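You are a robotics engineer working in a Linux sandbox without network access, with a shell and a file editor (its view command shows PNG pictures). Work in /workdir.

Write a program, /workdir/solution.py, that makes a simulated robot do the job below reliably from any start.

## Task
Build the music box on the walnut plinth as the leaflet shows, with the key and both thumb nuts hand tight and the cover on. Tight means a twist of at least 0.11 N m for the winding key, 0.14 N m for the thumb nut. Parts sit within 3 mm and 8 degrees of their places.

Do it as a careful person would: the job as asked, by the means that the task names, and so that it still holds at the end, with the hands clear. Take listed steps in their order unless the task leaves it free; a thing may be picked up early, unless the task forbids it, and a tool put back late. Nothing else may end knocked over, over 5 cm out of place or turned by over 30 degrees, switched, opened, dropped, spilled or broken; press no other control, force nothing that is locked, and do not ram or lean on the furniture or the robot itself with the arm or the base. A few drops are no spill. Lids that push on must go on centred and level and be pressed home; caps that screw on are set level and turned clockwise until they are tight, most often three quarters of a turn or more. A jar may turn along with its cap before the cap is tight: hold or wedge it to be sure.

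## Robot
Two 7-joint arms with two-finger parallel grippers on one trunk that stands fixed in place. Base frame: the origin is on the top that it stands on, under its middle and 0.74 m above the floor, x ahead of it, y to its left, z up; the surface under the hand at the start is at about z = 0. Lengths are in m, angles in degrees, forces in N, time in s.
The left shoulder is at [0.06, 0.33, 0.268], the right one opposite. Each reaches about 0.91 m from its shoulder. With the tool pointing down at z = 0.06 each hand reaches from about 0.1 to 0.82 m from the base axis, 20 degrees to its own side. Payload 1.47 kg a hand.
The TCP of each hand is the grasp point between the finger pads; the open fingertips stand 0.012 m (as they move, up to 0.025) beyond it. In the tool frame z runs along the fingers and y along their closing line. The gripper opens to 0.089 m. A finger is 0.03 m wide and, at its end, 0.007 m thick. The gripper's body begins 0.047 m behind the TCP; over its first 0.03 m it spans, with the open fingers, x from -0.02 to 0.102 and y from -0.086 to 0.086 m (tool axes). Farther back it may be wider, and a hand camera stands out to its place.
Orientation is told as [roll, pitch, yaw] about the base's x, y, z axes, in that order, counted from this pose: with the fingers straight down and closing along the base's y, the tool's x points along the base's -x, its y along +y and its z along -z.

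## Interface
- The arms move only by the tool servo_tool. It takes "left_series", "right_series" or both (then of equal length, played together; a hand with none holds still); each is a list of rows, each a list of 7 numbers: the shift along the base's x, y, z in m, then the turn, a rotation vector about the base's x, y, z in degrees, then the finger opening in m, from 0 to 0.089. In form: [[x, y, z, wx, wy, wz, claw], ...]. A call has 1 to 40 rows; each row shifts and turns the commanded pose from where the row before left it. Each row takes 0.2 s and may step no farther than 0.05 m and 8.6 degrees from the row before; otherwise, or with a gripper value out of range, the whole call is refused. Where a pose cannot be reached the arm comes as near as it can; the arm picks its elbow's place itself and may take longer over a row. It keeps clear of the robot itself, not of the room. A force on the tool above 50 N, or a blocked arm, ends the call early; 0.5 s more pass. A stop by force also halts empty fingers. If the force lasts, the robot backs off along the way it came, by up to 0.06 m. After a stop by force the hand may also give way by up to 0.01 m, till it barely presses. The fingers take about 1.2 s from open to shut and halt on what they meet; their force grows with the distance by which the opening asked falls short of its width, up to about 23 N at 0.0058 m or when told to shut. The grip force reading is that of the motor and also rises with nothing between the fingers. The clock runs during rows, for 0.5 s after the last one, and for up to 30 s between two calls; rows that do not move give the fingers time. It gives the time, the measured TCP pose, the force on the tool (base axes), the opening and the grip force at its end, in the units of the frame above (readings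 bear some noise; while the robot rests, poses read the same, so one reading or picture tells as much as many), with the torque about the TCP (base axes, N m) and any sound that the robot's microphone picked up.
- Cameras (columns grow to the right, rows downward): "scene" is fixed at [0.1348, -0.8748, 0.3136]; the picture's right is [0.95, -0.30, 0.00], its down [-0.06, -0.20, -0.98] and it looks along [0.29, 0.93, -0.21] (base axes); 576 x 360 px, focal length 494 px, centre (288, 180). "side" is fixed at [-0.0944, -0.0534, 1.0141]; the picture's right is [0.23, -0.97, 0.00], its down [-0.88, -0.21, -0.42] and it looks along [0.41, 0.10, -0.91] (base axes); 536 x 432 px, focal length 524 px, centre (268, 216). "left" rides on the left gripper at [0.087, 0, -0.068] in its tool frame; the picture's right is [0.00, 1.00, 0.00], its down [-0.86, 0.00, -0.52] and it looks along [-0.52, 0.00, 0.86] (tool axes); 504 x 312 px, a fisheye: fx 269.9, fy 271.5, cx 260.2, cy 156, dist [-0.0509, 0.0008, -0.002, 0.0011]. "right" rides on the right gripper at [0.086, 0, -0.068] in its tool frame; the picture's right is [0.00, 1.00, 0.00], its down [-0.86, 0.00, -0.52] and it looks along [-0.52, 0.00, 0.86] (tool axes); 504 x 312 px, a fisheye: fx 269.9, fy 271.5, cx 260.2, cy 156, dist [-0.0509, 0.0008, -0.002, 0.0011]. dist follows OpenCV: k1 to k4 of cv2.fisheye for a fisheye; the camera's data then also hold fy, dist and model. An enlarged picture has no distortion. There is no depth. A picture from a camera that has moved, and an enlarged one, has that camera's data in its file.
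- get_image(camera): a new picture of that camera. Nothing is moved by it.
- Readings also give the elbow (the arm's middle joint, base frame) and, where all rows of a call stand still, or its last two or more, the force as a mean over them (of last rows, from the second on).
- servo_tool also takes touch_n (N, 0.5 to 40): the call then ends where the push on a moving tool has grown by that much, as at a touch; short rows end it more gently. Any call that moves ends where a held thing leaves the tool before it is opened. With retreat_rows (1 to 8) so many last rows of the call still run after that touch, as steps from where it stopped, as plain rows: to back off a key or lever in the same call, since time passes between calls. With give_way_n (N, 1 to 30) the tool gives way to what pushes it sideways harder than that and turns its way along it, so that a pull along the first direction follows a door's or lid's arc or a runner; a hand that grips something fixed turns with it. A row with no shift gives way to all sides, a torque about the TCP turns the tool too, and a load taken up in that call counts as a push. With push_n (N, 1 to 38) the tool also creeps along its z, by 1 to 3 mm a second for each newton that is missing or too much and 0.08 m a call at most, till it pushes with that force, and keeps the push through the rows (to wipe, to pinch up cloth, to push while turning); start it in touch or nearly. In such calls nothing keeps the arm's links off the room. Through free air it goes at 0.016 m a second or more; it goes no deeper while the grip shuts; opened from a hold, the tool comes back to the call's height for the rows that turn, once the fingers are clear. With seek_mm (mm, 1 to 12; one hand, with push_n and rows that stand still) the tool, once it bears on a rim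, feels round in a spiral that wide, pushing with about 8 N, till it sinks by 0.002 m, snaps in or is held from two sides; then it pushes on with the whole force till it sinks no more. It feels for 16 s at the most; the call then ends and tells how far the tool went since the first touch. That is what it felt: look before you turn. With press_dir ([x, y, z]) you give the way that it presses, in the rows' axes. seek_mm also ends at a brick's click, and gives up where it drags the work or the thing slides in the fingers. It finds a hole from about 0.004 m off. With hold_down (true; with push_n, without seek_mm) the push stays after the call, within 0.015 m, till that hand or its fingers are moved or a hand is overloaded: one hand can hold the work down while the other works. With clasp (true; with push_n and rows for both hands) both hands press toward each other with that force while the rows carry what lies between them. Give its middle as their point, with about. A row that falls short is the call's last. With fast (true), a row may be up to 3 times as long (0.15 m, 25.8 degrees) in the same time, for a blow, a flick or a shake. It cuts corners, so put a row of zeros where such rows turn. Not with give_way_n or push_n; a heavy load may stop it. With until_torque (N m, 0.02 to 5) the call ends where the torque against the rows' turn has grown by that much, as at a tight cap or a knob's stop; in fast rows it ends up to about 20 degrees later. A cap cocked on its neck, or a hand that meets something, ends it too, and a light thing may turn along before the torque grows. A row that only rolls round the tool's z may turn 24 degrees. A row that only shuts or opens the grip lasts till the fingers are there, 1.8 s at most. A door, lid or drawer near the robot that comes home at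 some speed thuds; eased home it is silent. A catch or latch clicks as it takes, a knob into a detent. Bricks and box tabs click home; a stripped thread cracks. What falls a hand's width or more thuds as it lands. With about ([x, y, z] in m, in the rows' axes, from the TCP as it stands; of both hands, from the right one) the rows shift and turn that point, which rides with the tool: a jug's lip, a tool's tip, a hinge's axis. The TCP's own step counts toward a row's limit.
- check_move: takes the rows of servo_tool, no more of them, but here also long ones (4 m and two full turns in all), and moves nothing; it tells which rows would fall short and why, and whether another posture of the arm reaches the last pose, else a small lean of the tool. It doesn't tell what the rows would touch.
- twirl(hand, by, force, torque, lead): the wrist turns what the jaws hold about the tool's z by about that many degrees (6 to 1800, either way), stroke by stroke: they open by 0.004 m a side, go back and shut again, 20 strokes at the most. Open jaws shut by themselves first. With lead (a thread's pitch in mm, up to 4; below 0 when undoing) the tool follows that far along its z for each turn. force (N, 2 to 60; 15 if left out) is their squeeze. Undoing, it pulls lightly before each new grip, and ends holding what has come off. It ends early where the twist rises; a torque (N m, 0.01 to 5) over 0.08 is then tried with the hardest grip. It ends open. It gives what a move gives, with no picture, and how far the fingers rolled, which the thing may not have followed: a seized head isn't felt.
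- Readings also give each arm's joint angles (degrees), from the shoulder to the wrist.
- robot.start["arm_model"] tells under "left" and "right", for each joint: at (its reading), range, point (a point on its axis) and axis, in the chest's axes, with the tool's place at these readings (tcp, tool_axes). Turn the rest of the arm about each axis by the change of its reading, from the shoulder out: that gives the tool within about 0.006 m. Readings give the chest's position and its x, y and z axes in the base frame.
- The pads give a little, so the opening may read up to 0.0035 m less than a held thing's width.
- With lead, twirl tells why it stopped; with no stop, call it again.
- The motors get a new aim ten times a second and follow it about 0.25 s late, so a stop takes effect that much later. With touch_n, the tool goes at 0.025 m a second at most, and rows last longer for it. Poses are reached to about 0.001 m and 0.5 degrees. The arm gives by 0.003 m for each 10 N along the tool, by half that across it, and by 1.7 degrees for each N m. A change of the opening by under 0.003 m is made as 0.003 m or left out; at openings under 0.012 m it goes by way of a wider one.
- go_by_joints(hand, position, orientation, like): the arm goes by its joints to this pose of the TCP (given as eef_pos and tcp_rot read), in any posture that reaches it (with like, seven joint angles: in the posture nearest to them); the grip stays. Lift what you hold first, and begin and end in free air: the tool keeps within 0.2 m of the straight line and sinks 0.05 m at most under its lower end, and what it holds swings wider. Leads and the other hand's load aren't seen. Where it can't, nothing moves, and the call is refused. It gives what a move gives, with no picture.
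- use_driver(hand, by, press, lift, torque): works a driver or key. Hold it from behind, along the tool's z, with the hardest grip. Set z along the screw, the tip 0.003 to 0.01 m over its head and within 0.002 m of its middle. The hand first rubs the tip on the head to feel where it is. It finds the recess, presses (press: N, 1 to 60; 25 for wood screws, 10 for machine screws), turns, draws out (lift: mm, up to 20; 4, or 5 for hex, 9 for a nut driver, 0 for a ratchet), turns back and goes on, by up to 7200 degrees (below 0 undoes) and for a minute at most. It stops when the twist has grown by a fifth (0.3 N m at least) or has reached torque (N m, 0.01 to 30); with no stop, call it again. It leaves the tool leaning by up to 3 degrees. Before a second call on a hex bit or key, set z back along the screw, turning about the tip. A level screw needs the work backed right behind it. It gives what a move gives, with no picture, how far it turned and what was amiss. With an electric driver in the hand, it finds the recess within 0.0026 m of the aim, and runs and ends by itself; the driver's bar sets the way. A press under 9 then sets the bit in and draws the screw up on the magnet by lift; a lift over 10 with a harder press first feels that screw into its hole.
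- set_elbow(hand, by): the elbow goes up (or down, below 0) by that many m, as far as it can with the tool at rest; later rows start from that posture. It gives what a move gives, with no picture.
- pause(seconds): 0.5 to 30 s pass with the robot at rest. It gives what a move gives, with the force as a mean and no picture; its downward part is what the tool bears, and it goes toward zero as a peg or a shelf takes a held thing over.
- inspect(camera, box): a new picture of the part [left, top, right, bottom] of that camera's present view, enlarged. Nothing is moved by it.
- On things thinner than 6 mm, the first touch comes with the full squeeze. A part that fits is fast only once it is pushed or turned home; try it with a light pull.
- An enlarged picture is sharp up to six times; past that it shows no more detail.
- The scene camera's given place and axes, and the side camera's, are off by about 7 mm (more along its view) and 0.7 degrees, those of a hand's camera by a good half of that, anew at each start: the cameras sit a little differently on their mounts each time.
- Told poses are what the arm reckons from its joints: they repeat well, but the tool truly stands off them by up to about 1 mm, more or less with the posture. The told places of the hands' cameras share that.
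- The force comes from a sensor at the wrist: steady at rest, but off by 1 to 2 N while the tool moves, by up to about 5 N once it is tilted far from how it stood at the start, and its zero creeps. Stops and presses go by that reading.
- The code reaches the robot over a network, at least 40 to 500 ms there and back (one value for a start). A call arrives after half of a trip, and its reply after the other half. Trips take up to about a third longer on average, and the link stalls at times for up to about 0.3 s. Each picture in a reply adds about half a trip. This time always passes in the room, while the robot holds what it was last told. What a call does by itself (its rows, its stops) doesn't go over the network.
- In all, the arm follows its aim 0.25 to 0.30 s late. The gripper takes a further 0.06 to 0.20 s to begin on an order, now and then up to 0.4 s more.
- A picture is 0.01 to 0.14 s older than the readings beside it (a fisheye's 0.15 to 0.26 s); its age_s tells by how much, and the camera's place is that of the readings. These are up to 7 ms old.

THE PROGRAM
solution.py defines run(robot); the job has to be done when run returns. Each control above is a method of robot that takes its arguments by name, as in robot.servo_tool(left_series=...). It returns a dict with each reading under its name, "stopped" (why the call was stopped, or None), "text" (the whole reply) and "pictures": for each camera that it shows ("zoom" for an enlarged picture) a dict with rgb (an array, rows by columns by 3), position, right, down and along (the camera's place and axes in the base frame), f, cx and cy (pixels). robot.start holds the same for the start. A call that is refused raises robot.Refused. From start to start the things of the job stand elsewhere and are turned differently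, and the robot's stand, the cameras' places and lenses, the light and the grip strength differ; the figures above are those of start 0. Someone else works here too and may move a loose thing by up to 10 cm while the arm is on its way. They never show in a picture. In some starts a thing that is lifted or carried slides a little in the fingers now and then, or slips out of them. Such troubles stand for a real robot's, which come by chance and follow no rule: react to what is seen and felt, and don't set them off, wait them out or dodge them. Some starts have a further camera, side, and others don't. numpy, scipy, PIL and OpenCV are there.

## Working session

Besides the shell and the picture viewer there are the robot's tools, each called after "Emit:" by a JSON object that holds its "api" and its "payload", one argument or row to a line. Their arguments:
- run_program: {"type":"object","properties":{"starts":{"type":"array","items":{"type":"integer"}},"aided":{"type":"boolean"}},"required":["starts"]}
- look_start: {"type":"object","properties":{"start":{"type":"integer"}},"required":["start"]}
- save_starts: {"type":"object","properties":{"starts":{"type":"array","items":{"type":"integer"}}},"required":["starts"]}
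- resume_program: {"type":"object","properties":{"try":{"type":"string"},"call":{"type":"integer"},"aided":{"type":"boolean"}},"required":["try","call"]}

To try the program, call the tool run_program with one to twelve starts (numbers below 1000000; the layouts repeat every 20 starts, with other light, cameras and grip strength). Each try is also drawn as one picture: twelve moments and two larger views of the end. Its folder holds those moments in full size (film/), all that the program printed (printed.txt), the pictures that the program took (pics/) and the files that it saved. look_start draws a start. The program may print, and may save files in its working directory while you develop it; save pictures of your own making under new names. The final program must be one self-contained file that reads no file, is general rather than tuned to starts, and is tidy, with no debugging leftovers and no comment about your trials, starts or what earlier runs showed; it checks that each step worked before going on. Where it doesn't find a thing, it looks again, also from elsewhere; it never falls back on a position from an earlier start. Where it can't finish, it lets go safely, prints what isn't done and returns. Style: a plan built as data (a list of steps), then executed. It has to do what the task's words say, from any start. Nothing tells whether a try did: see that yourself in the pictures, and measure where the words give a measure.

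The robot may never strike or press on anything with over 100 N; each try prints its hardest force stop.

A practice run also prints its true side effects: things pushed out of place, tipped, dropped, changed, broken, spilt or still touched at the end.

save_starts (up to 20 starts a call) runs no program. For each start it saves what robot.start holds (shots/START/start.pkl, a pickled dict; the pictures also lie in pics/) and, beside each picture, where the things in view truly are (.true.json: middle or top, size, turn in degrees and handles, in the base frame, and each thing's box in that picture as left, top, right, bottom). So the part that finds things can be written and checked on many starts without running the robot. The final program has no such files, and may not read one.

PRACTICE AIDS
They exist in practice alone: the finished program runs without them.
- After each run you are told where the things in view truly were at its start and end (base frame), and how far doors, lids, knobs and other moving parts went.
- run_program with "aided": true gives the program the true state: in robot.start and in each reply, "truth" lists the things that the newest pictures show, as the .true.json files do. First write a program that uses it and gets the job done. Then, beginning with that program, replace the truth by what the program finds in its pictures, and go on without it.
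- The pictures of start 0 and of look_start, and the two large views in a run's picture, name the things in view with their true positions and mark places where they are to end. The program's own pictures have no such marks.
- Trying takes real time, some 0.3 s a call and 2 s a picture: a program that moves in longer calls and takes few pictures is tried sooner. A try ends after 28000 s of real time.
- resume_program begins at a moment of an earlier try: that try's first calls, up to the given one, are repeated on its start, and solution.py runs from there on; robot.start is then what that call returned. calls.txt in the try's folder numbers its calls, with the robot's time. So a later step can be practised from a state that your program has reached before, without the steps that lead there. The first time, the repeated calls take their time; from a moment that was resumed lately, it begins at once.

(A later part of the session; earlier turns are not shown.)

Emit:
{"api": "run_program", "payload": {
  "starts": [200,211,216,219,203,207],
  "aided": true
}}

```text
start 200: the program ran to its end; ended at 1661 s after 801 calls; force stops 0; side effects: none; picture: runs/032_start200/film.png
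truly, at the start (base frame, m): walnut plinth middle [0.321, -0.014, 0.03], turned -104.0 degrees; bedplate middle [0.404, 0.207, 0.025], turned 14.0 degrees; spring barrel middle [0.218, 0.292, 0.013], turned 134.0 degrees; pinned cylinder middle [0.323, -0.225, 0.024], turned -90.0 degrees; fan governor middle [0.21, 0.359, 0.017], turned 83.0 degrees; steel comb middle [0.324, -0.328, 0.021], turned -90.0 degrees; clear cover middle [0.417, -0.278, 0.047], turned 89.0 degrees; winding key middle [0.25, 0.158, 0.013], turned -56.0 degrees; thumb nut middle [0.277, -0.226, 0.017], turned 29.0 degrees; thumb nut middle [0.26, -0.31, 0.017], turned -90.0 degrees; music box leaflet middle [0.608, -0.069, 0.133], turned -88.0 degrees; cover board middle [0.345, -0.27, 0.016], turned -90.0 degrees; movement board middle [0.325, 0.22, 0.009], turned -90.0 degrees
truly, at the end (base frame, m): walnut plinth middle [0.318, -0.014, 0.03], turned -105.0 degrees; bedplate middle [0.318, -0.015, 0.039], turned -106.0 degrees; spring barrel middle [0.341, 0.035, 0.038], turned -106.0 degrees; pinned cylinder middle [0.327, -0.027, 0.046], turned -106.0 degrees; fan governor middle [0.308, -0.08, 0.047], turned 77.0 degrees; steel comb middle [0.302, -0.021, 0.04], turned -105.0 degrees; clear cover middle [0.319, -0.014, 0.057], turned 75.0 degrees; winding key middle [0.341, 0.035, 0.057], turned -120.0 degrees; thumb nut middle [0.289, -0.044, 0.054], turned -12.0 degrees; thumb nut middle [0.302, 0.005, 0.054], turned -122.0 degrees
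While mounting the cover: the plinth is not seen past the cover.
The music box is built.

start 211: the program ran to its end; ended at 1585 s after 731 calls; force stops 0; side effects: none; picture: runs/032_start211/film.png
truly, at the start (base frame, m): walnut plinth middle [0.25, -0.12, 0.03], turned -90.0 degrees; bedplate middle [0.186, 0.045, 0.024], turned -157.0 degrees; spring barrel middle [0.136, 0.167, 0.008], turned -149.0 degrees; pinned cylinder middle [0.189, -0.269, 0.019], turned -22.0 degrees; fan governor middle [0.242, 0.206, 0.025], turned -77.0 degrees; steel comb middle [0.259, -0.435, 0.021], turned -94.0 degrees; clear cover middle [0.366, -0.468, 0.046], turned 100.0 degrees; winding key middle [0.333, -0.018, 0.005], turned 113.0 degrees; thumb nut middle [0.324, -0.312, 0.017], turned 150.0 degrees; thumb nut middle [0.213, -0.412, 0.017], turned 100.0 degrees; music box leaflet middle [0.542, -0.144, 0.133], turned -90.0 degrees; movement board middle [0.275, 0.12, 0.009], turned -90.0 degrees
truly, at the end (base frame, m): walnut plinth middle [0.25, -0.12, 0.03], turned -90.0 degrees; bedplate middle [0.25, -0.121, 0.039], turned -91.0 degrees; spring barrel middle [0.259, -0.067, 0.038], turned -162.0 degrees; pinned cylinder middle [0.261, -0.131, 0.046], turned -91.0 degrees; fan governor middle [0.256, -0.187, 0.047], turned -91.0 degrees; steel comb middle [0.235, -0.131, 0.04], turned -90.0 degrees; clear cover middle [0.249, -0.12, 0.057], turned -90.0 degrees; winding key middle [0.259, -0.067, 0.057], turned -161.0 degrees; thumb nut middle [0.229, -0.156, 0.054], turned -160.0 degrees; thumb nut middle [0.229, -0.106, 0.054], turned -113.0 degrees
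While mounting the governor: the left arm was stopped: stopped (left hand): the arm was blocked (forearm on something outside); the commanded pose is now the measured one.
The music box is built.

start 216: the program ran to its end; ended at 1419 s after 717 calls; force stops 0; side effects: none; picture: runs/032_start216/film.png
truly, at the start (base frame, m): walnut plinth middle [0.277, -0.009, 0.03], turned -102.0 degrees; bedplate middle [0.356, 0.252, 0.026], turned -145.0 degrees; spring barrel middle [0.108, 0.213, 0.008], turned 31.0 degrees; pinned cylinder middle [0.301, -0.129, 0.011], turned -161.0 degrees; fan governor middle [0.159, 0.332, 0.007], turned 2.0 degrees; steel comb middle [0.281, -0.347, 0.021], turned -91.0 degrees; clear cover middle [0.425, -0.362, 0.046], turned -31.0 degrees; winding key middle [0.23, 0.147, 0.013], turned -46.0 degrees; thumb nut middle [0.201, -0.145, 0.009], turned 79.0 degrees; thumb nut middle [0.217, -0.327, 0.017], turned -91.0 degrees; movement board middle [0.285, 0.241, 0.009], turned -86.0 degrees; music box leaflet middle [0.566, 0.03, 0.133], turned -90.0 degrees; cover board middle [0.303, -0.289, 0.016], turned -91.0 degrees; pen pot middle [0.6, 0.48, 0.049], turned -70.0 degrees
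truly, at the end (base frame, m): walnut plinth middle [0.277, -0.009, 0.03], turned -102.0 degrees; bedplate middle [0.277, -0.009, 0.039], turned -103.0 degrees; spring barrel middle [0.297, 0.042, 0.038], turned 153.0 degrees; pinned cylinder middle [0.286, -0.022, 0.046], turned -103.0 degrees; fan governor middle [0.159, 0.332, 0.007], turned 2.0 degrees; steel comb middle [0.281, -0.347, 0.021], turned -91.0 degrees; clear cover middle [0.425, -0.362, 0.046], turned -31.0 degrees; winding key middle [0.297, 0.042, 0.057], turned 46.0 degrees; thumb nut middle [0.201, -0.145, 0.009], turned 79.0 degrees; thumb nut middle [0.217, -0.327, 0.017], turned -91.0 degrees
While mounting the spring barrel: the fingers did not close on the spring barrel.
While mounting the spring barrel: the right arm was stopped: stopped (left hand): the arm was blocked (arm near the other arm); the commanded pose is now the measured one.
While mounting the spring barrel: the fingers did not close on the spring barrel.
While mounting the spring barrel: the right arm was stopped: stopped (left hand): the arm was blocked (arm near the other arm); the commanded pose is now the measured one.
While mounting the cylinder: the fingers met something on the way to the cylinder.
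While mounting the cylinder: the fingers met something on the way to the cylinder.
While mounting the cylinder: the fingers met something on the way to the cylinder.
While mounting the cylinder: the fingers met something on the way to the cylinder.
While mounting the governor: the fingers did not close on the governor.
While mounting the governor: neither hand can take the governor.
While mounting the governor: neither hand can take the governor.
While mounting the governor: neither hand can take the governor.
While mounting the governor: the fingers did not close on the governor.
While mounting the governor: neither hand can take the governor.
While mounting the governor: neither hand can take the governor.
Not done: mounting the governor, mounting the comb, mounting the first thumb nut, tightening the first thumb nut, mounting the second thumb nut, tightening the second thumb nut, checking the cylinder, checking the governor, mounting the cover.

start 219: the program crashed; ended at 3113 s after 1474 calls; force stops 0; side effects: none; picture: runs/032_start219/film.png
truly, at the start (base frame, m): walnut plinth middle [0.25, -0.12, 0.03], turned -90.0 degrees; bedplate middle [0.312, 0.128, 0.032], turned -90.0 degrees; spring barrel middle [0.245, 0.227, 0.016], turned 27.0 degrees; pinned cylinder middle [0.327, -0.245, 0.011], turned -174.0 degrees; fan governor middle [0.222, 0.086, 0.025], turned 25.0 degrees; steel comb middle [0.274, -0.428, 0.021], turned -90.0 degrees; clear cover middle [0.386, -0.416, 0.047], turned -179.0 degrees; winding key middle [0.32, 0.019, 0.008], turned 67.0 degrees; thumb nut middle [0.192, -0.253, 0.009], turned 46.0 degrees; thumb nut middle [0.21, -0.41, 0.017], turned -90.0 degrees; music box leaflet middle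 [0.546, -0.119, 0.133], turned -86.0 degrees; cover board middle [0.295, -0.37, 0.016], turned -90.0 degrees; tape measure middle [0.6, -0.62, 0.033], turned -65.0 degrees; movement board middle [0.264, 0.128, 0.009], turned -90.0 degrees
truly, at the end (base frame, m): walnut plinth middle [0.255, -0.135, 0.03], turned -94.0 degrees; bedplate middle [0.255, -0.135, 0.039], turned -95.0 degrees; spring barrel middle [0.267, -0.082, 0.038], turned -58.0 degrees; pinned cylinder middle [0.265, -0.147, 0.046], turned -95.0 degrees; fan governor middle [0.256, -0.247, 0.007], turned 89.0 degrees; steel comb middle [0.24, -0.144, 0.04], turned -94.0 degrees; clear cover middle [0.196, -0.095, 0.068], turned -165.0 degrees; winding key middle [0.267, -0.082, 0.057], turned -100.0 degrees; thumb nut middle [0.231, -0.169, 0.054], turned -52.0 degrees; thumb nut middle [0.234, -0.119, 0.054], turned -62.0 degrees
_out(step, bench), make_plan()))
  File "solution.py", line 2054, in <lambda>
    undone = list(itertools.dropwhile(lambda step: carry_out(step, bench), make_plan()))
                                                   ~~~~~~~~~^^^^^^^^^^^^^
  File "solution.py", line 2044, in carry_out
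    step.attempt(bench)
    ~~~~~~~~~~~~^^^^^^^
  File "solution.py", line 2170, in attempt
    index=[str(s) for s in _make_plan()].index(str(self)); save(bench,index); log('==',self); return inner(self,bench)
                                                                                                     ~~~~~^^^^^^^^^^^^
  File "solution.py", line 1939, in attempt
    if not self.is_seated(bench, self.stop):
           ~~~~~~~~~~~~~~^^^^^^^^^^^^^^^^^^
  File "solution.py", line 1901, in is_seated
    locate(bench, thing)
    ~~~~~~^^^^^^^^^^^^^^
  File "solution.py", line 1414, in locate
    survey(bench)
    ~~~~~~^^^^^^^
  File "solution.py", line 1383, in survey
    take_stock(bench, views, names)
    ~~~~~~~~~~^^^^^^^^^^^^^^^^^^^^^
  File "solution.py", line 2118, in take_stock
    old={n:(t.pose,t.known) for n,t in bench.things.items()}; _take_stock(bench,views,names); log('STOCK',[v.call for v in views])
                                                              ~~~~~~~~~~~^^^^^^^^^^^^^^^^^^^
  File "solution.py", line 1366, in take_stock
    guesses = chart(kind.shape.grain).guesses(kind, 8, thing.likelihood)
              ~~~~~^^^^^^^^^^^^^^^^^^
  File "solution.py", line 1357, in <lambda>
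    chart, held = functools.cache(lambda grain: Chart(views, grain)), [hand.held for hand in bench.hands]
                                                ~~~~~^^^^^^^^^^^^^^
  File "solution.py", line 674, in __init__
    self.low = np.min([low for low, _ in self.sheets], 0)
               ~~~~~~^^^^^^^^^^^^^^^^^^^^^^^^^^^^^^^^^^^^
    return _wrapreduction(a, np.minimum, 'min', axis, None, out,
                          keepdims=keepdims, initial=initial, where=where)
    return ufunc.reduce(obj, axis, dtype, out, **passkwargs)
           ~~~~~~~~~~~~^^^^^^^^^^^^^^^^^^^^^^^^^^^^^^^^^^^^^
ValueError: zero-size array to reduction operation minimum which has no identity

start 203: the program ran to its end; ended at 1876 s after 806 calls; force stops 0; side effects: none; picture: runs/032_start203/film.png
truly, at the start (base frame, m): walnut plinth middle [0.201, -0.119, 0.03], turned -98.0 degrees; bedplate middle [0.271, 0.087, 0.032], turned 113.0 degrees; spring barrel middle [0.189, 0.234, 0.012], turned -68.0 degrees; pinned cylinder middle [0.224, -0.3, 0.019], turned 107.0 degrees; fan governor middle [0.04, 0.098, 0.017], turned 75.0 degrees; steel comb middle [0.229, -0.432, 0.021], turned -95.0 degrees; clear cover middle [0.375, -0.463, 0.044], turned 17.0 degrees; winding key middle [0.177, 0.054, 0.019], turned -90.0 degrees; thumb nut middle [0.279, -0.318, 0.017], turned -67.0 degrees; thumb nut middle [0.18, -0.405, 0.017], turned -40.0 degrees; music box leaflet middle [0.505, -0.146, 0.133], turned -90.0 degrees; tape measure middle [0.55, -0.62, 0.033], turned -65.0 degrees; movement board middle [0.225, 0.12, 0.009], turned -90.0 degrees; cover board middle [0.255, -0.376, 0.016], turned -95.0 degrees
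truly, at the end (base frame, m): walnut plinth middle [0.2, -0.113, 0.03], turned -101.0 degrees; bedplate middle [0.2, -0.113, 0.039], turned -101.0 degrees; spring barrel middle [0.218, -0.061, 0.038], turned 98.0 degrees; pinned cylinder middle [0.21, -0.125, 0.046], turned -102.0 degrees; fan governor middle [0.194, -0.179, 0.047], turned 78.0 degrees; steel comb middle [0.184, -0.121, 0.04], turned -101.0 degrees; clear cover middle [0.2, -0.113, 0.057], turned 79.0 degrees; winding key middle [0.218, -0.061, 0.057], turned -129.0 degrees; thumb nut middle [0.173, -0.144, 0.054], turned -75.0 degrees; thumb nut middle [0.182, -0.095, 0.054], turned -6.0 degrees; cold cream jar lid middle [0.61, 0.71, 0.381], turned 90.0 degrees
While finding the plinth and the parts: the left arm was stopped: stopped (left hand): the arm was blocked; the commanded pose is now the measured one.
While mounting the comb: the comb slipped out of the fingers.
While mounting the cover: the cover slipped out of the fingers.
The music box is built.

start 207: the program ran to its end; ended at 3312 s after 1377 calls; force stops 0; side effects: none; picture: runs/032_start207/film.png
truly, at the start (base frame, m): walnut plinth middle [0.3, -0.07, 0.03], turned -90.0 degrees; bedplate middle [0.345, 0.174, 0.032], turned 100.0 degrees; spring barrel middle [0.222, 0.214, 0.016], turned -52.0 degrees; pinned cylinder middle [0.338, -0.186, 0.011], turned 178.0 degrees; fan governor middle [0.264, 0.289, 0.017], turned -117.0 degrees; steel comb middle [0.324, -0.378, 0.021], turned -90.0 degrees; clear cover middle [0.407, -0.32, 0.047], turned -90.0 degrees; winding key middle [0.331, 0.067, 0.013], turned 67.0 degrees; thumb nut middle [0.247, -0.229, 0.017], turned 90.0 degrees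; thumb nut middle [0.26, -0.36, 0.017], turned -90.0 degrees; music box leaflet middle [0.595, 0.0, 0.133], turned -92.0 degrees; movement board middle [0.308, 0.16, 0.009], turned -86.0 degrees; cover board middle [0.345, -0.32, 0.016], turned -90.0 degrees
truly, at the end (base frame, m): walnut plinth middle [0.234, -0.067, 0.03], turned -56.0 degrees; bedplate middle [0.234, -0.067, 0.039], turned -57.0 degrees; spring barrel middle [0.211, -0.018, 0.038], turned -92.0 degrees; pinned cylinder middle [0.25, -0.069, 0.046], turned -57.0 degrees; fan governor middle [0.277, -0.118, 0.047], turned 123.0 degrees; steel comb middle [0.228, -0.083, 0.04], turned -56.0 degrees; clear cover middle [0.357, 0.005, 0.05], turned 147.0 degrees; winding key middle [0.211, -0.017, 0.057], turned -145.0 degrees; thumb nut middle [0.237, -0.108, 0.054], turned 59.0 degrees; thumb nut middle [0.209, -0.067, 0.054], turned 118.0 degrees
While mounting the cylinder: the cylinder slipped out of the fingers.
While mounting the governor: the left arm was stopped: stopped (left hand): the arm was blocked; the commanded pose is now the measured one.
While mounting the cover: the plinth is not seen past the cover.
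While mounting the cover: the cover is not seen in the fingers.
While mounting the cover: the plinth is not seen past the cover.
While mounting the cover: the plinth is not found.
While mounting the cover: the plinth is not found.
While mounting the cover: the cover is not found.
While mounting the cover: the cover is not found.
Not done: mounting the cover.
```

```bash
cd /workdir && ls && wc -l src/*.py dev/dbg.py && ls runs | tail -12 && cat dev/see.sh && cat build.sh
```

```text
build.sh
dev
montage.py
pics
runs
shots
solution.py
src
src_old
start0
    78 src/a_base.py
   166 src/b_shape.py
   199 src/c_parts.py
   191 src/d_fit.py
   153 src/e_find.py
   100 src/f_arm.py
   338 src/g_hand.py
   218 src/h_look.py
   201 src/i_grasp.py
   162 src/j_moves.py
   252 src/k_plan.py
   125 dev/dbg.py
  2183 total
030_start100
030_start101
030_start104
030_start111
031_start100
031_start101
032_start200
032_start203
032_start207
032_start211
032_start216
032_start219
#!/bin/sh
# see.sh RUN [pattern] : condensed log
cd /workdir; d=$(ls -d runs/${1:-}* | tail -1); echo $d; grep -E "${2:-^\[[^]]*\] [^.]}" $d/log.txt | sed -E 's/ q \[[^]]*\]//; s/ +/ /g; s/\[ /[/g; s/ \]/]/g; s/-?0\.([] ])/0\1/g; s/thumb nut/nut/' | cut -c1-${3:-200}
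#!/bin/sh
cd /workdir; cat src/*.py "$@" > solution.py; python3 -c "import ast;ast.parse(open('solution.py').read())"
```

```bash
cd /workdir && cat src/k_plan.py
```

```text
# ---------------------------------------------------------------------------
# The steps. An attempt at one ends with its check, and raises Trouble if that fails.
# ---------------------------------------------------------------------------

@dataclass
class Calibrate:
    hand: int

    def __str__(self):
        return f'calibrating the {("left", "right")[self.hand]} camera'

    def attempt(self, bench):
        hand = bench.hands[self.hand]
        if not calibrate(hand):
            hand.other.park()
            view_by(hand, np.array([bench.random.uniform(0.2, 0.35), 0.15 * hand.side, 0]), 0.2, 0.4, (0, 20), [])
            if not calibrate(hand):
                raise Trouble('the fingers are not seen')


class Survey:
    def __str__(self):
        return 'finding the plinth and the parts'

    def attempt(self, bench):
        survey(bench)
        if not bench.plinth.known:
            raise Trouble('the plinth is not found')


@dataclass
class Tune:
    hand: int

    def __str__(self):
        return f'tuning the {("left", "right")[self.hand]} camera'

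    def attempt(self, bench):
        hand = bench.hands[self.hand]
        parts = [t.middle for t in bench.things.values() if t.known and t.kind.grips and t.kind is not COVER]
        spot = min(parts + [bench.plinth.middle], key=lambda p: np.linalg.norm(p - (0.3, 0.18 * hand.side, 0)))
        if not tune(hand, spot):
            survey(bench)
            raise Trouble('its views do not agree')


class Measure:
    def __str__(self):
        return 'measuring the plinth'

    def attempt(self, bench):
        locate(bench, bench.plinth)


@dataclass
class Mount:
    """Sets a part on its seat on the host. From the seat up (mm): entry is where it first meets
    the others, stop is where it comes to rest if it is not turned. It is pressed home with press (N)."""
    part: str
    host: str
    at: tuple
    entry: float
    stop: float = 0
    press: float = 8

    def __str__(self):
        return f'mounting the {self.part}'

    def goals(self, bench):
        kind = bench.things[self.part].kind
        seat = bench.things[self.host].pose @ shift(np.multiply(self.at, MM))
        return [seat @ twin for twin in (turns(Z, ROUND) if self.stop else kind.twins)]

    def nearest_goal(self, bench):
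        return min(self.goals(bench), key=lambda goal: np.linalg.norm(turn_between(goal, bench.things[self.part].pose)))

    def fits(self, bench, highest):
        """Whether the part was last seen on its seat, at most so many mm above it."""
        thing, goal = bench.things[self.part], self.nearest_goal(bench)
        x, y, z = offset(goal, thing.pose, thing.shape.middle)[:3] / MM
        spins = self.stop or thing.kind.folds == ROUND
        askew = (angle(goal[:3, :3] @ thing.kind.axis, thing.pose[:3, :3] @ thing.kind.axis) if spins
                 else np.linalg.norm(turn_between(goal, thing.pose)))
        return np.hypot(x, y) < 3.2 and -2.5 < z < highest + 1.8 and askew < 6

    def is_seated(self, bench, highest):
        """Looks for the part, and at the plinth too where that may have moved."""
        thing = bench.things[self.part]
        if thing.mounted and not (thing.known and study(bench, thing)):
            locate(bench, bench.plinth)
            thing.mounted = False
        if not thing.mounted:
            locate(bench, thing)
        if not self.fits(bench, highest) and np.linalg.norm(thing.middle - bench.plinth.middle) < 0.11:
            thing.mounted = False
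            locate(bench, bench.plinth)
            locate(bench, thing)
        thing.mounted = self.fits(bench, highest)
        if thing.mounted and not self.stop:
            thing.pose = self.nearest_goal(bench)
        return thing.mounted

    def fetch(self, bench):
        """Takes the part; tells the hand that holds it in the end."""
        thing = bench.things[self.part]
        holds = plan_fetch(bench, thing, self.goals(bench))
        if holds is None:
            pick(plan_shift(bench, thing)[0], thing)
            raise Trouble(f'the {thing.name} has to be taken from another place')
        pick(holds[0], thing)
        if holds[-1].hand is not holds[0].hand:
            hand_over(*holds[1:3])
        return holds[-1].hand

    def deliver(self, hand):
        bench, host = hand.bench, hand.bench.things[self.host]
        for _ in range(3):
            goal = aim(hand, self.goals(bench))
            hand.other.park()
            hand.travel(goal @ inverse(hand.hold), self.entry * MM + 0.02)
            try:
                return put(hand, host, inverse(host.pose) @ goal, self.entry * MM, self.stop * MM)
            except Moved:
                hand.park()
                locate(bench, bench.plinth)
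        raise Trouble(f'the {host.name} is not seen past the {self.part}')

    def attempt(self, bench):
        thing = bench.things[self.part]
        look_round(bench, thing)
        if not self.is_seated(bench, self.stop):
            hand = self.fetch(bench)
            self.deliver(hand)
            if self.press:
                lower(hand, shift(Z * -(2 + 0.5 * self.press) * MM) @ hand.pose, self.press - 4, 0.5 * MM)
            let_go(hand)
            if not self.is_seated(bench, self.stop):
                raise Trouble(f'the {thing.name} does not sit on its seat')

    def ensure(self, bench):
        if not self.is_seated(bench, self.stop):
            self.attempt(bench)


@dataclass
class Recheck:
    """Makes sure that a part that nothing holds down is still on its seat."""
    mount: Mount

    def __str__(self):
        return f'checking the {self.mount.part}'

    def attempt(self, bench):
        self.mount.ensure(bench)


@dataclass
class Tighten:
    """Turns a mounted part down its thread, by the given means, until it resists with a twist (N m)."""
    mount: Mount
    means: callable
    twist: float

    def __str__(self):
        return f'tightening the {self.mount.part}'

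    def attempt(self, bench):
        thing = bench.things[self.mount.part]
        self.mount.ensure(bench)
        thing.pose = upright(thing.pose, thing.middle)
        hold = plan_upright(bench, thing)
        grip(hold, thing)
        try:
            tight = self.means(hold.hand, self.twist)
        finally:
            thing.pose = hold.hand.pose @ inverse(hold.grasp.tool)
            hold.hand.open_to(hold.grasp.opening)
            back_off(hold.hand, Z)
        if not (tight and self.mount.is_seated(bench, 0)):
            raise Trouble(f'the {thing.name} is not tight on its seat')


def make_plan():
    """The leaflet's steps in their order."""
    key = Mount('winding key', 'bedplate', (*ARBOR, 22), entry=8, stop=3, press=0)
    cylinder = Mount('cylinder', 'bedplate', (11, 12, 21.5), entry=11.5)
    governor = Mount('governor', 'bedplate', (66, 8, 6), entry=8)
    first_nut = Mount('first thumb nut', 'plinth', (*STUDS[0], 44.8), entry=15.2, stop=7, press=0)
    second_nut = Mount('second thumb nut', 'plinth', (*STUDS[1], 44.8), entry=15.2, stop=7, press=0)
    return [
        Calibrate(0),
        Calibrate(1),
        Survey(),
        Tune(0),
        Tune(1),
        Measure(),
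        Mount('bedplate', 'plinth', (0, 0, 24), entry=36),
        Mount('spring barrel', 'bedplate', (*ARBOR, 6), entry=24),
        key,
        Tighten(key, wind, 0.2),
        cylinder,
        governor,
        Mount('comb', 'plinth', (11, -21, 34.8), entry=25.2),
        first_nut,
        Tighten(first_nut, twirl, 0.25),
        second_nut,
        Tighten(second_nut, twirl, 0.25),
        Recheck(cylinder),
        Recheck(governor),
        Mount('cover', 'plinth', (0, 0, 18), entry=6, press=18),
    ]


# ---------------------------------------------------------------------------
# Carrying out the plan
# ---------------------------------------------------------------------------

ATTEMPTS = 7


def empty_hands(bench):
    """Sets down whatever is held: on a bare place or, failing that, on whatever lies below."""
    for hand in bench.hands:
        with contextlib.suppress(Trouble):
            if hand.held:
                put_aside(hand)
        with contextlib.suppress(Trouble):
            if hand.held:
                lower(hand, shift(Z * -hand.pose[2, 3]) @ hand.pose, 4, 3 * MM)
                let_go(hand)


def carry_out(step, bench):
    for _ in range(ATTEMPTS):
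        try:
            step.attempt(bench)
            return True
        except Trouble as trouble:
            print(f'While {step}: {trouble}.')
            empty_hands(bench)
    return False


def run(robot):
    bench = Bench(robot)
    undone = list(itertools.dropwhile(lambda step: carry_out(step, bench), make_plan()))
    for hand in bench.hands:
        with contextlib.suppress(Trouble):
            hand.park()
    print('Not done: ' + ', '.join(map(str, undone)) + '.' if undone else 'The music box is built.')
```

```bash
cd /workdir && cat src/j_moves.py
```

```text
# ---------------------------------------------------------------------------
# Picking, placing and turning
# ---------------------------------------------------------------------------

class Moved(Trouble):
    """The work is not where it was."""


def lower(hand, target, touch=4.0, pace=1.0 * MM):
    """Goes slowly to a pose; tells whether it touched something on the way."""
    return bool(hand.glide(target, pace, touch_n=touch))


def back_off(hand, back, distance=0.05):
    hand.glide(shift(back * distance) @ hand.pose, 5 * MM, touch_n=12)


def close_on(hand, thing, grasp, back, prior):
    """Comes up to a part against the direction 'back', correcting by what the camera sees, and shuts the fingers."""
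    try:
        for distance in (0.025, 0.004):
            if lower(hand, shift(back * distance) @ thing.pose @ grasp.tool, 6, 5 * MM):
                hand.failures.append(thing.pose @ grasp.tool)
                raise Trouble(f'the fingers met something on the way to the {thing.name}')
            if not track(hand, thing, thing.shape.radius + 0.008, prior):
                raise Trouble(f'the {thing.name} is not where it was')
        target = thing.pose @ grasp.tool
        hand.settle(shift(back * 0.004) @ target)
        if not lower(hand, target):
            hand.settle(target)
        hand.open_to(0)
        if not -4.5 * MM < hand.width - grasp.width < 2.5 * MM:
            raise Trouble(f'the fingers did not close on the {thing.name}')
    except Trouble:
        hand.open_to(grasp.opening)
        back_off(hand, back)
        raise


def take_hold(hand, thing, grasp):
    hand.held, hand.hold, hand.gripped = thing, grasp.squeezed(inverse(hand.pose) @ thing.pose), hand.width


def grip(hold, thing):
    """Comes down on a standing part and shuts the fingers on it."""
    hand, thing.pose = hold.hand, hold.at
    hand.other.park()
    hand.travel(hold.tool, 0.04)
    hand.open_to(hold.grasp.opening)
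    close_on(hand, thing, hold.grasp, Z, stiffness((0.6, 0.6, 0.3), 0.6))


def pick(hold, thing):
    hand = hold.hand
    grip(hold, thing)
    take_hold(hand, thing, hold.grasp)
    if lower(hand, shift(Z * 0.02) @ hand.pose, 12, 4 * MM):
        let_go(hand)
        raise Trouble(f'the {thing.name} is stuck')
    look_at_load(hand)


def hand_over(giver, taker):
    thing = giver.hand.held
    giver.hand.go(giver.at @ inverse(giver.hand.hold))
    look_at_load(giver.hand)
    thing.pose = giver.hand.pose @ giver.hand.hold
    taker.hand.open_to(taker.grasp.opening)
    taker.hand.go(thing.pose @ taker.grasp.tool @ shift(Z * -0.09))
    close_on(taker.hand, thing, taker.grasp, -taker.tool[:3, 2], stiffness(1, 0.6))
    giver.hand.held = None
    take_hold(taker.hand, thing, taker.grasp)
    giver.hand.open_to(giver.grasp.opening)
    giver.hand.glide(giver.hand.pose @ shift(Z * -0.09), 0.01)
    giver.hand.park()
    look_at_load(taker.hand)


def let_go(hand):
    hand.release()
    hand.open_to(hand.width + 0.011)
    back_off(hand, Z)


def aim(hand, goals):
    """The best of the goals for the load as it now sits in the fingers."""
    grasp = Grasp(inverse(hand.hold), hand.width + MM, hand.width + 0.011, None)
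    hold = best_hold(hand, hand.held, grasp, goals)[1]
    if hold is None:
        raise Trouble(f'the {hand.held.name} cannot be put there as it is held')
    return hold.at


def put_aside(hand):
    """Sets the load down on a bare stretch of the table."""
    hand.other.park()
    goal = aim(hand, spare_poses(hand, hand.held, hand.held.kind.rests))
    hand.travel(goal @ inverse(hand.hold), 0.02)
    lower(hand, shift(Z * 0.004) @ goal @ inverse(hand.hold), 4, 4 * MM)
    lower(hand, shift(Z * -0.003) @ goal @ inverse(hand.hold), 2.5, 0.5 * MM)
    let_go(hand)


def height_over(hand, host, seat):
    return (hand.pose @ hand.hold)[2, 3] - (host.pose @ seat)[2, 3]


def line_up(hand, host, seat, rise):
    """Looks at the load and at its host, brings the load straight above its seat and lowers it to that height."""
    look_at_load(hand)
    if not track(hand, host, 0.09, stiffness((1, 1, 0.2), (0.1, 0.1, 1))):
        raise Moved(f'the {host.name} is not where it was')
    target, middle = host.pose @ seat @ inverse(hand.hold), hand.hold[:3, 3]
    for height in (max(rise, height_over(hand, host, seat)), rise):
        hand.expect_free(hand.glide(shift(Z * height) @ target, 4 * MM, middle, touch_n=6))
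    hand.settle(shift(Z * rise) @ target, middle)


def put(hand, host, seat, entry, stop):
    """Lowers the held part from where it first meets the others (entry) to where it stops, both above its seat."""
    line_up(hand, host, seat, entry + 0.005)
    for _ in range(3):
        line_up(hand, host, seat, entry + 0.002)
        for touch in (4, 4, 6, 9):
            touched = lower(hand, shift(Z * (stop - 0.003 - height_over(hand, host, seat))) @ hand.pose, touch, 0.6 * MM)
            if not touched or height_over(hand, host, seat) < stop + 2 * MM:
                return
            force = hand.reading('force') * (1, 1, 0)
            hand.glide(shift(np.round(force / max(1.0, np.abs(force).max())) * MM) @ hand.pose)
        if lower(hand, shift(Z * (entry + 0.005 - height_over(hand, host, seat))) @ hand.pose, 14, 2 * MM):
            return
    raise Trouble(f'the {hand.held.name} does not go home')


def twirl(hand, twist):
    """Runs a knurled nut down its thread until it resists with this twist (N m)."""
    for _ in range(6):
        stopped = hand.move('twirl', hand=hand.name, by=1440, force=15, torque=twist, lead=1.0)
        if 'rose to the torque' in (stopped or ''):
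            return True
    return False


def wind(hand, twist):
    """Turns a winged key clockwise, half a turn at a stroke, until it resists with this twist (N m)."""
    for _ in range(20):
        height, unloaded = hand.pose[2, 3], hand.reading('wrist_torque')[2]
        if hand.roll(np.clip(100 - hand.wound, 30, 190), push_n=3, until_torque=0.12):
            for _ in range(8):
                hand.roll(6)
                hand.pause()
                if abs(hand.reading('wrist_torque')[2] - unloaded) > twist:
                    return True
        again = upright(hand.pose, hand.pose[:3, 3])
        again[2, 3] = height - 0.4 * MM
        hand.open_to(0.045)
        hand.glide(again)
        hand.roll(-180, 20)
        hand.open_to(0)
    return False
```

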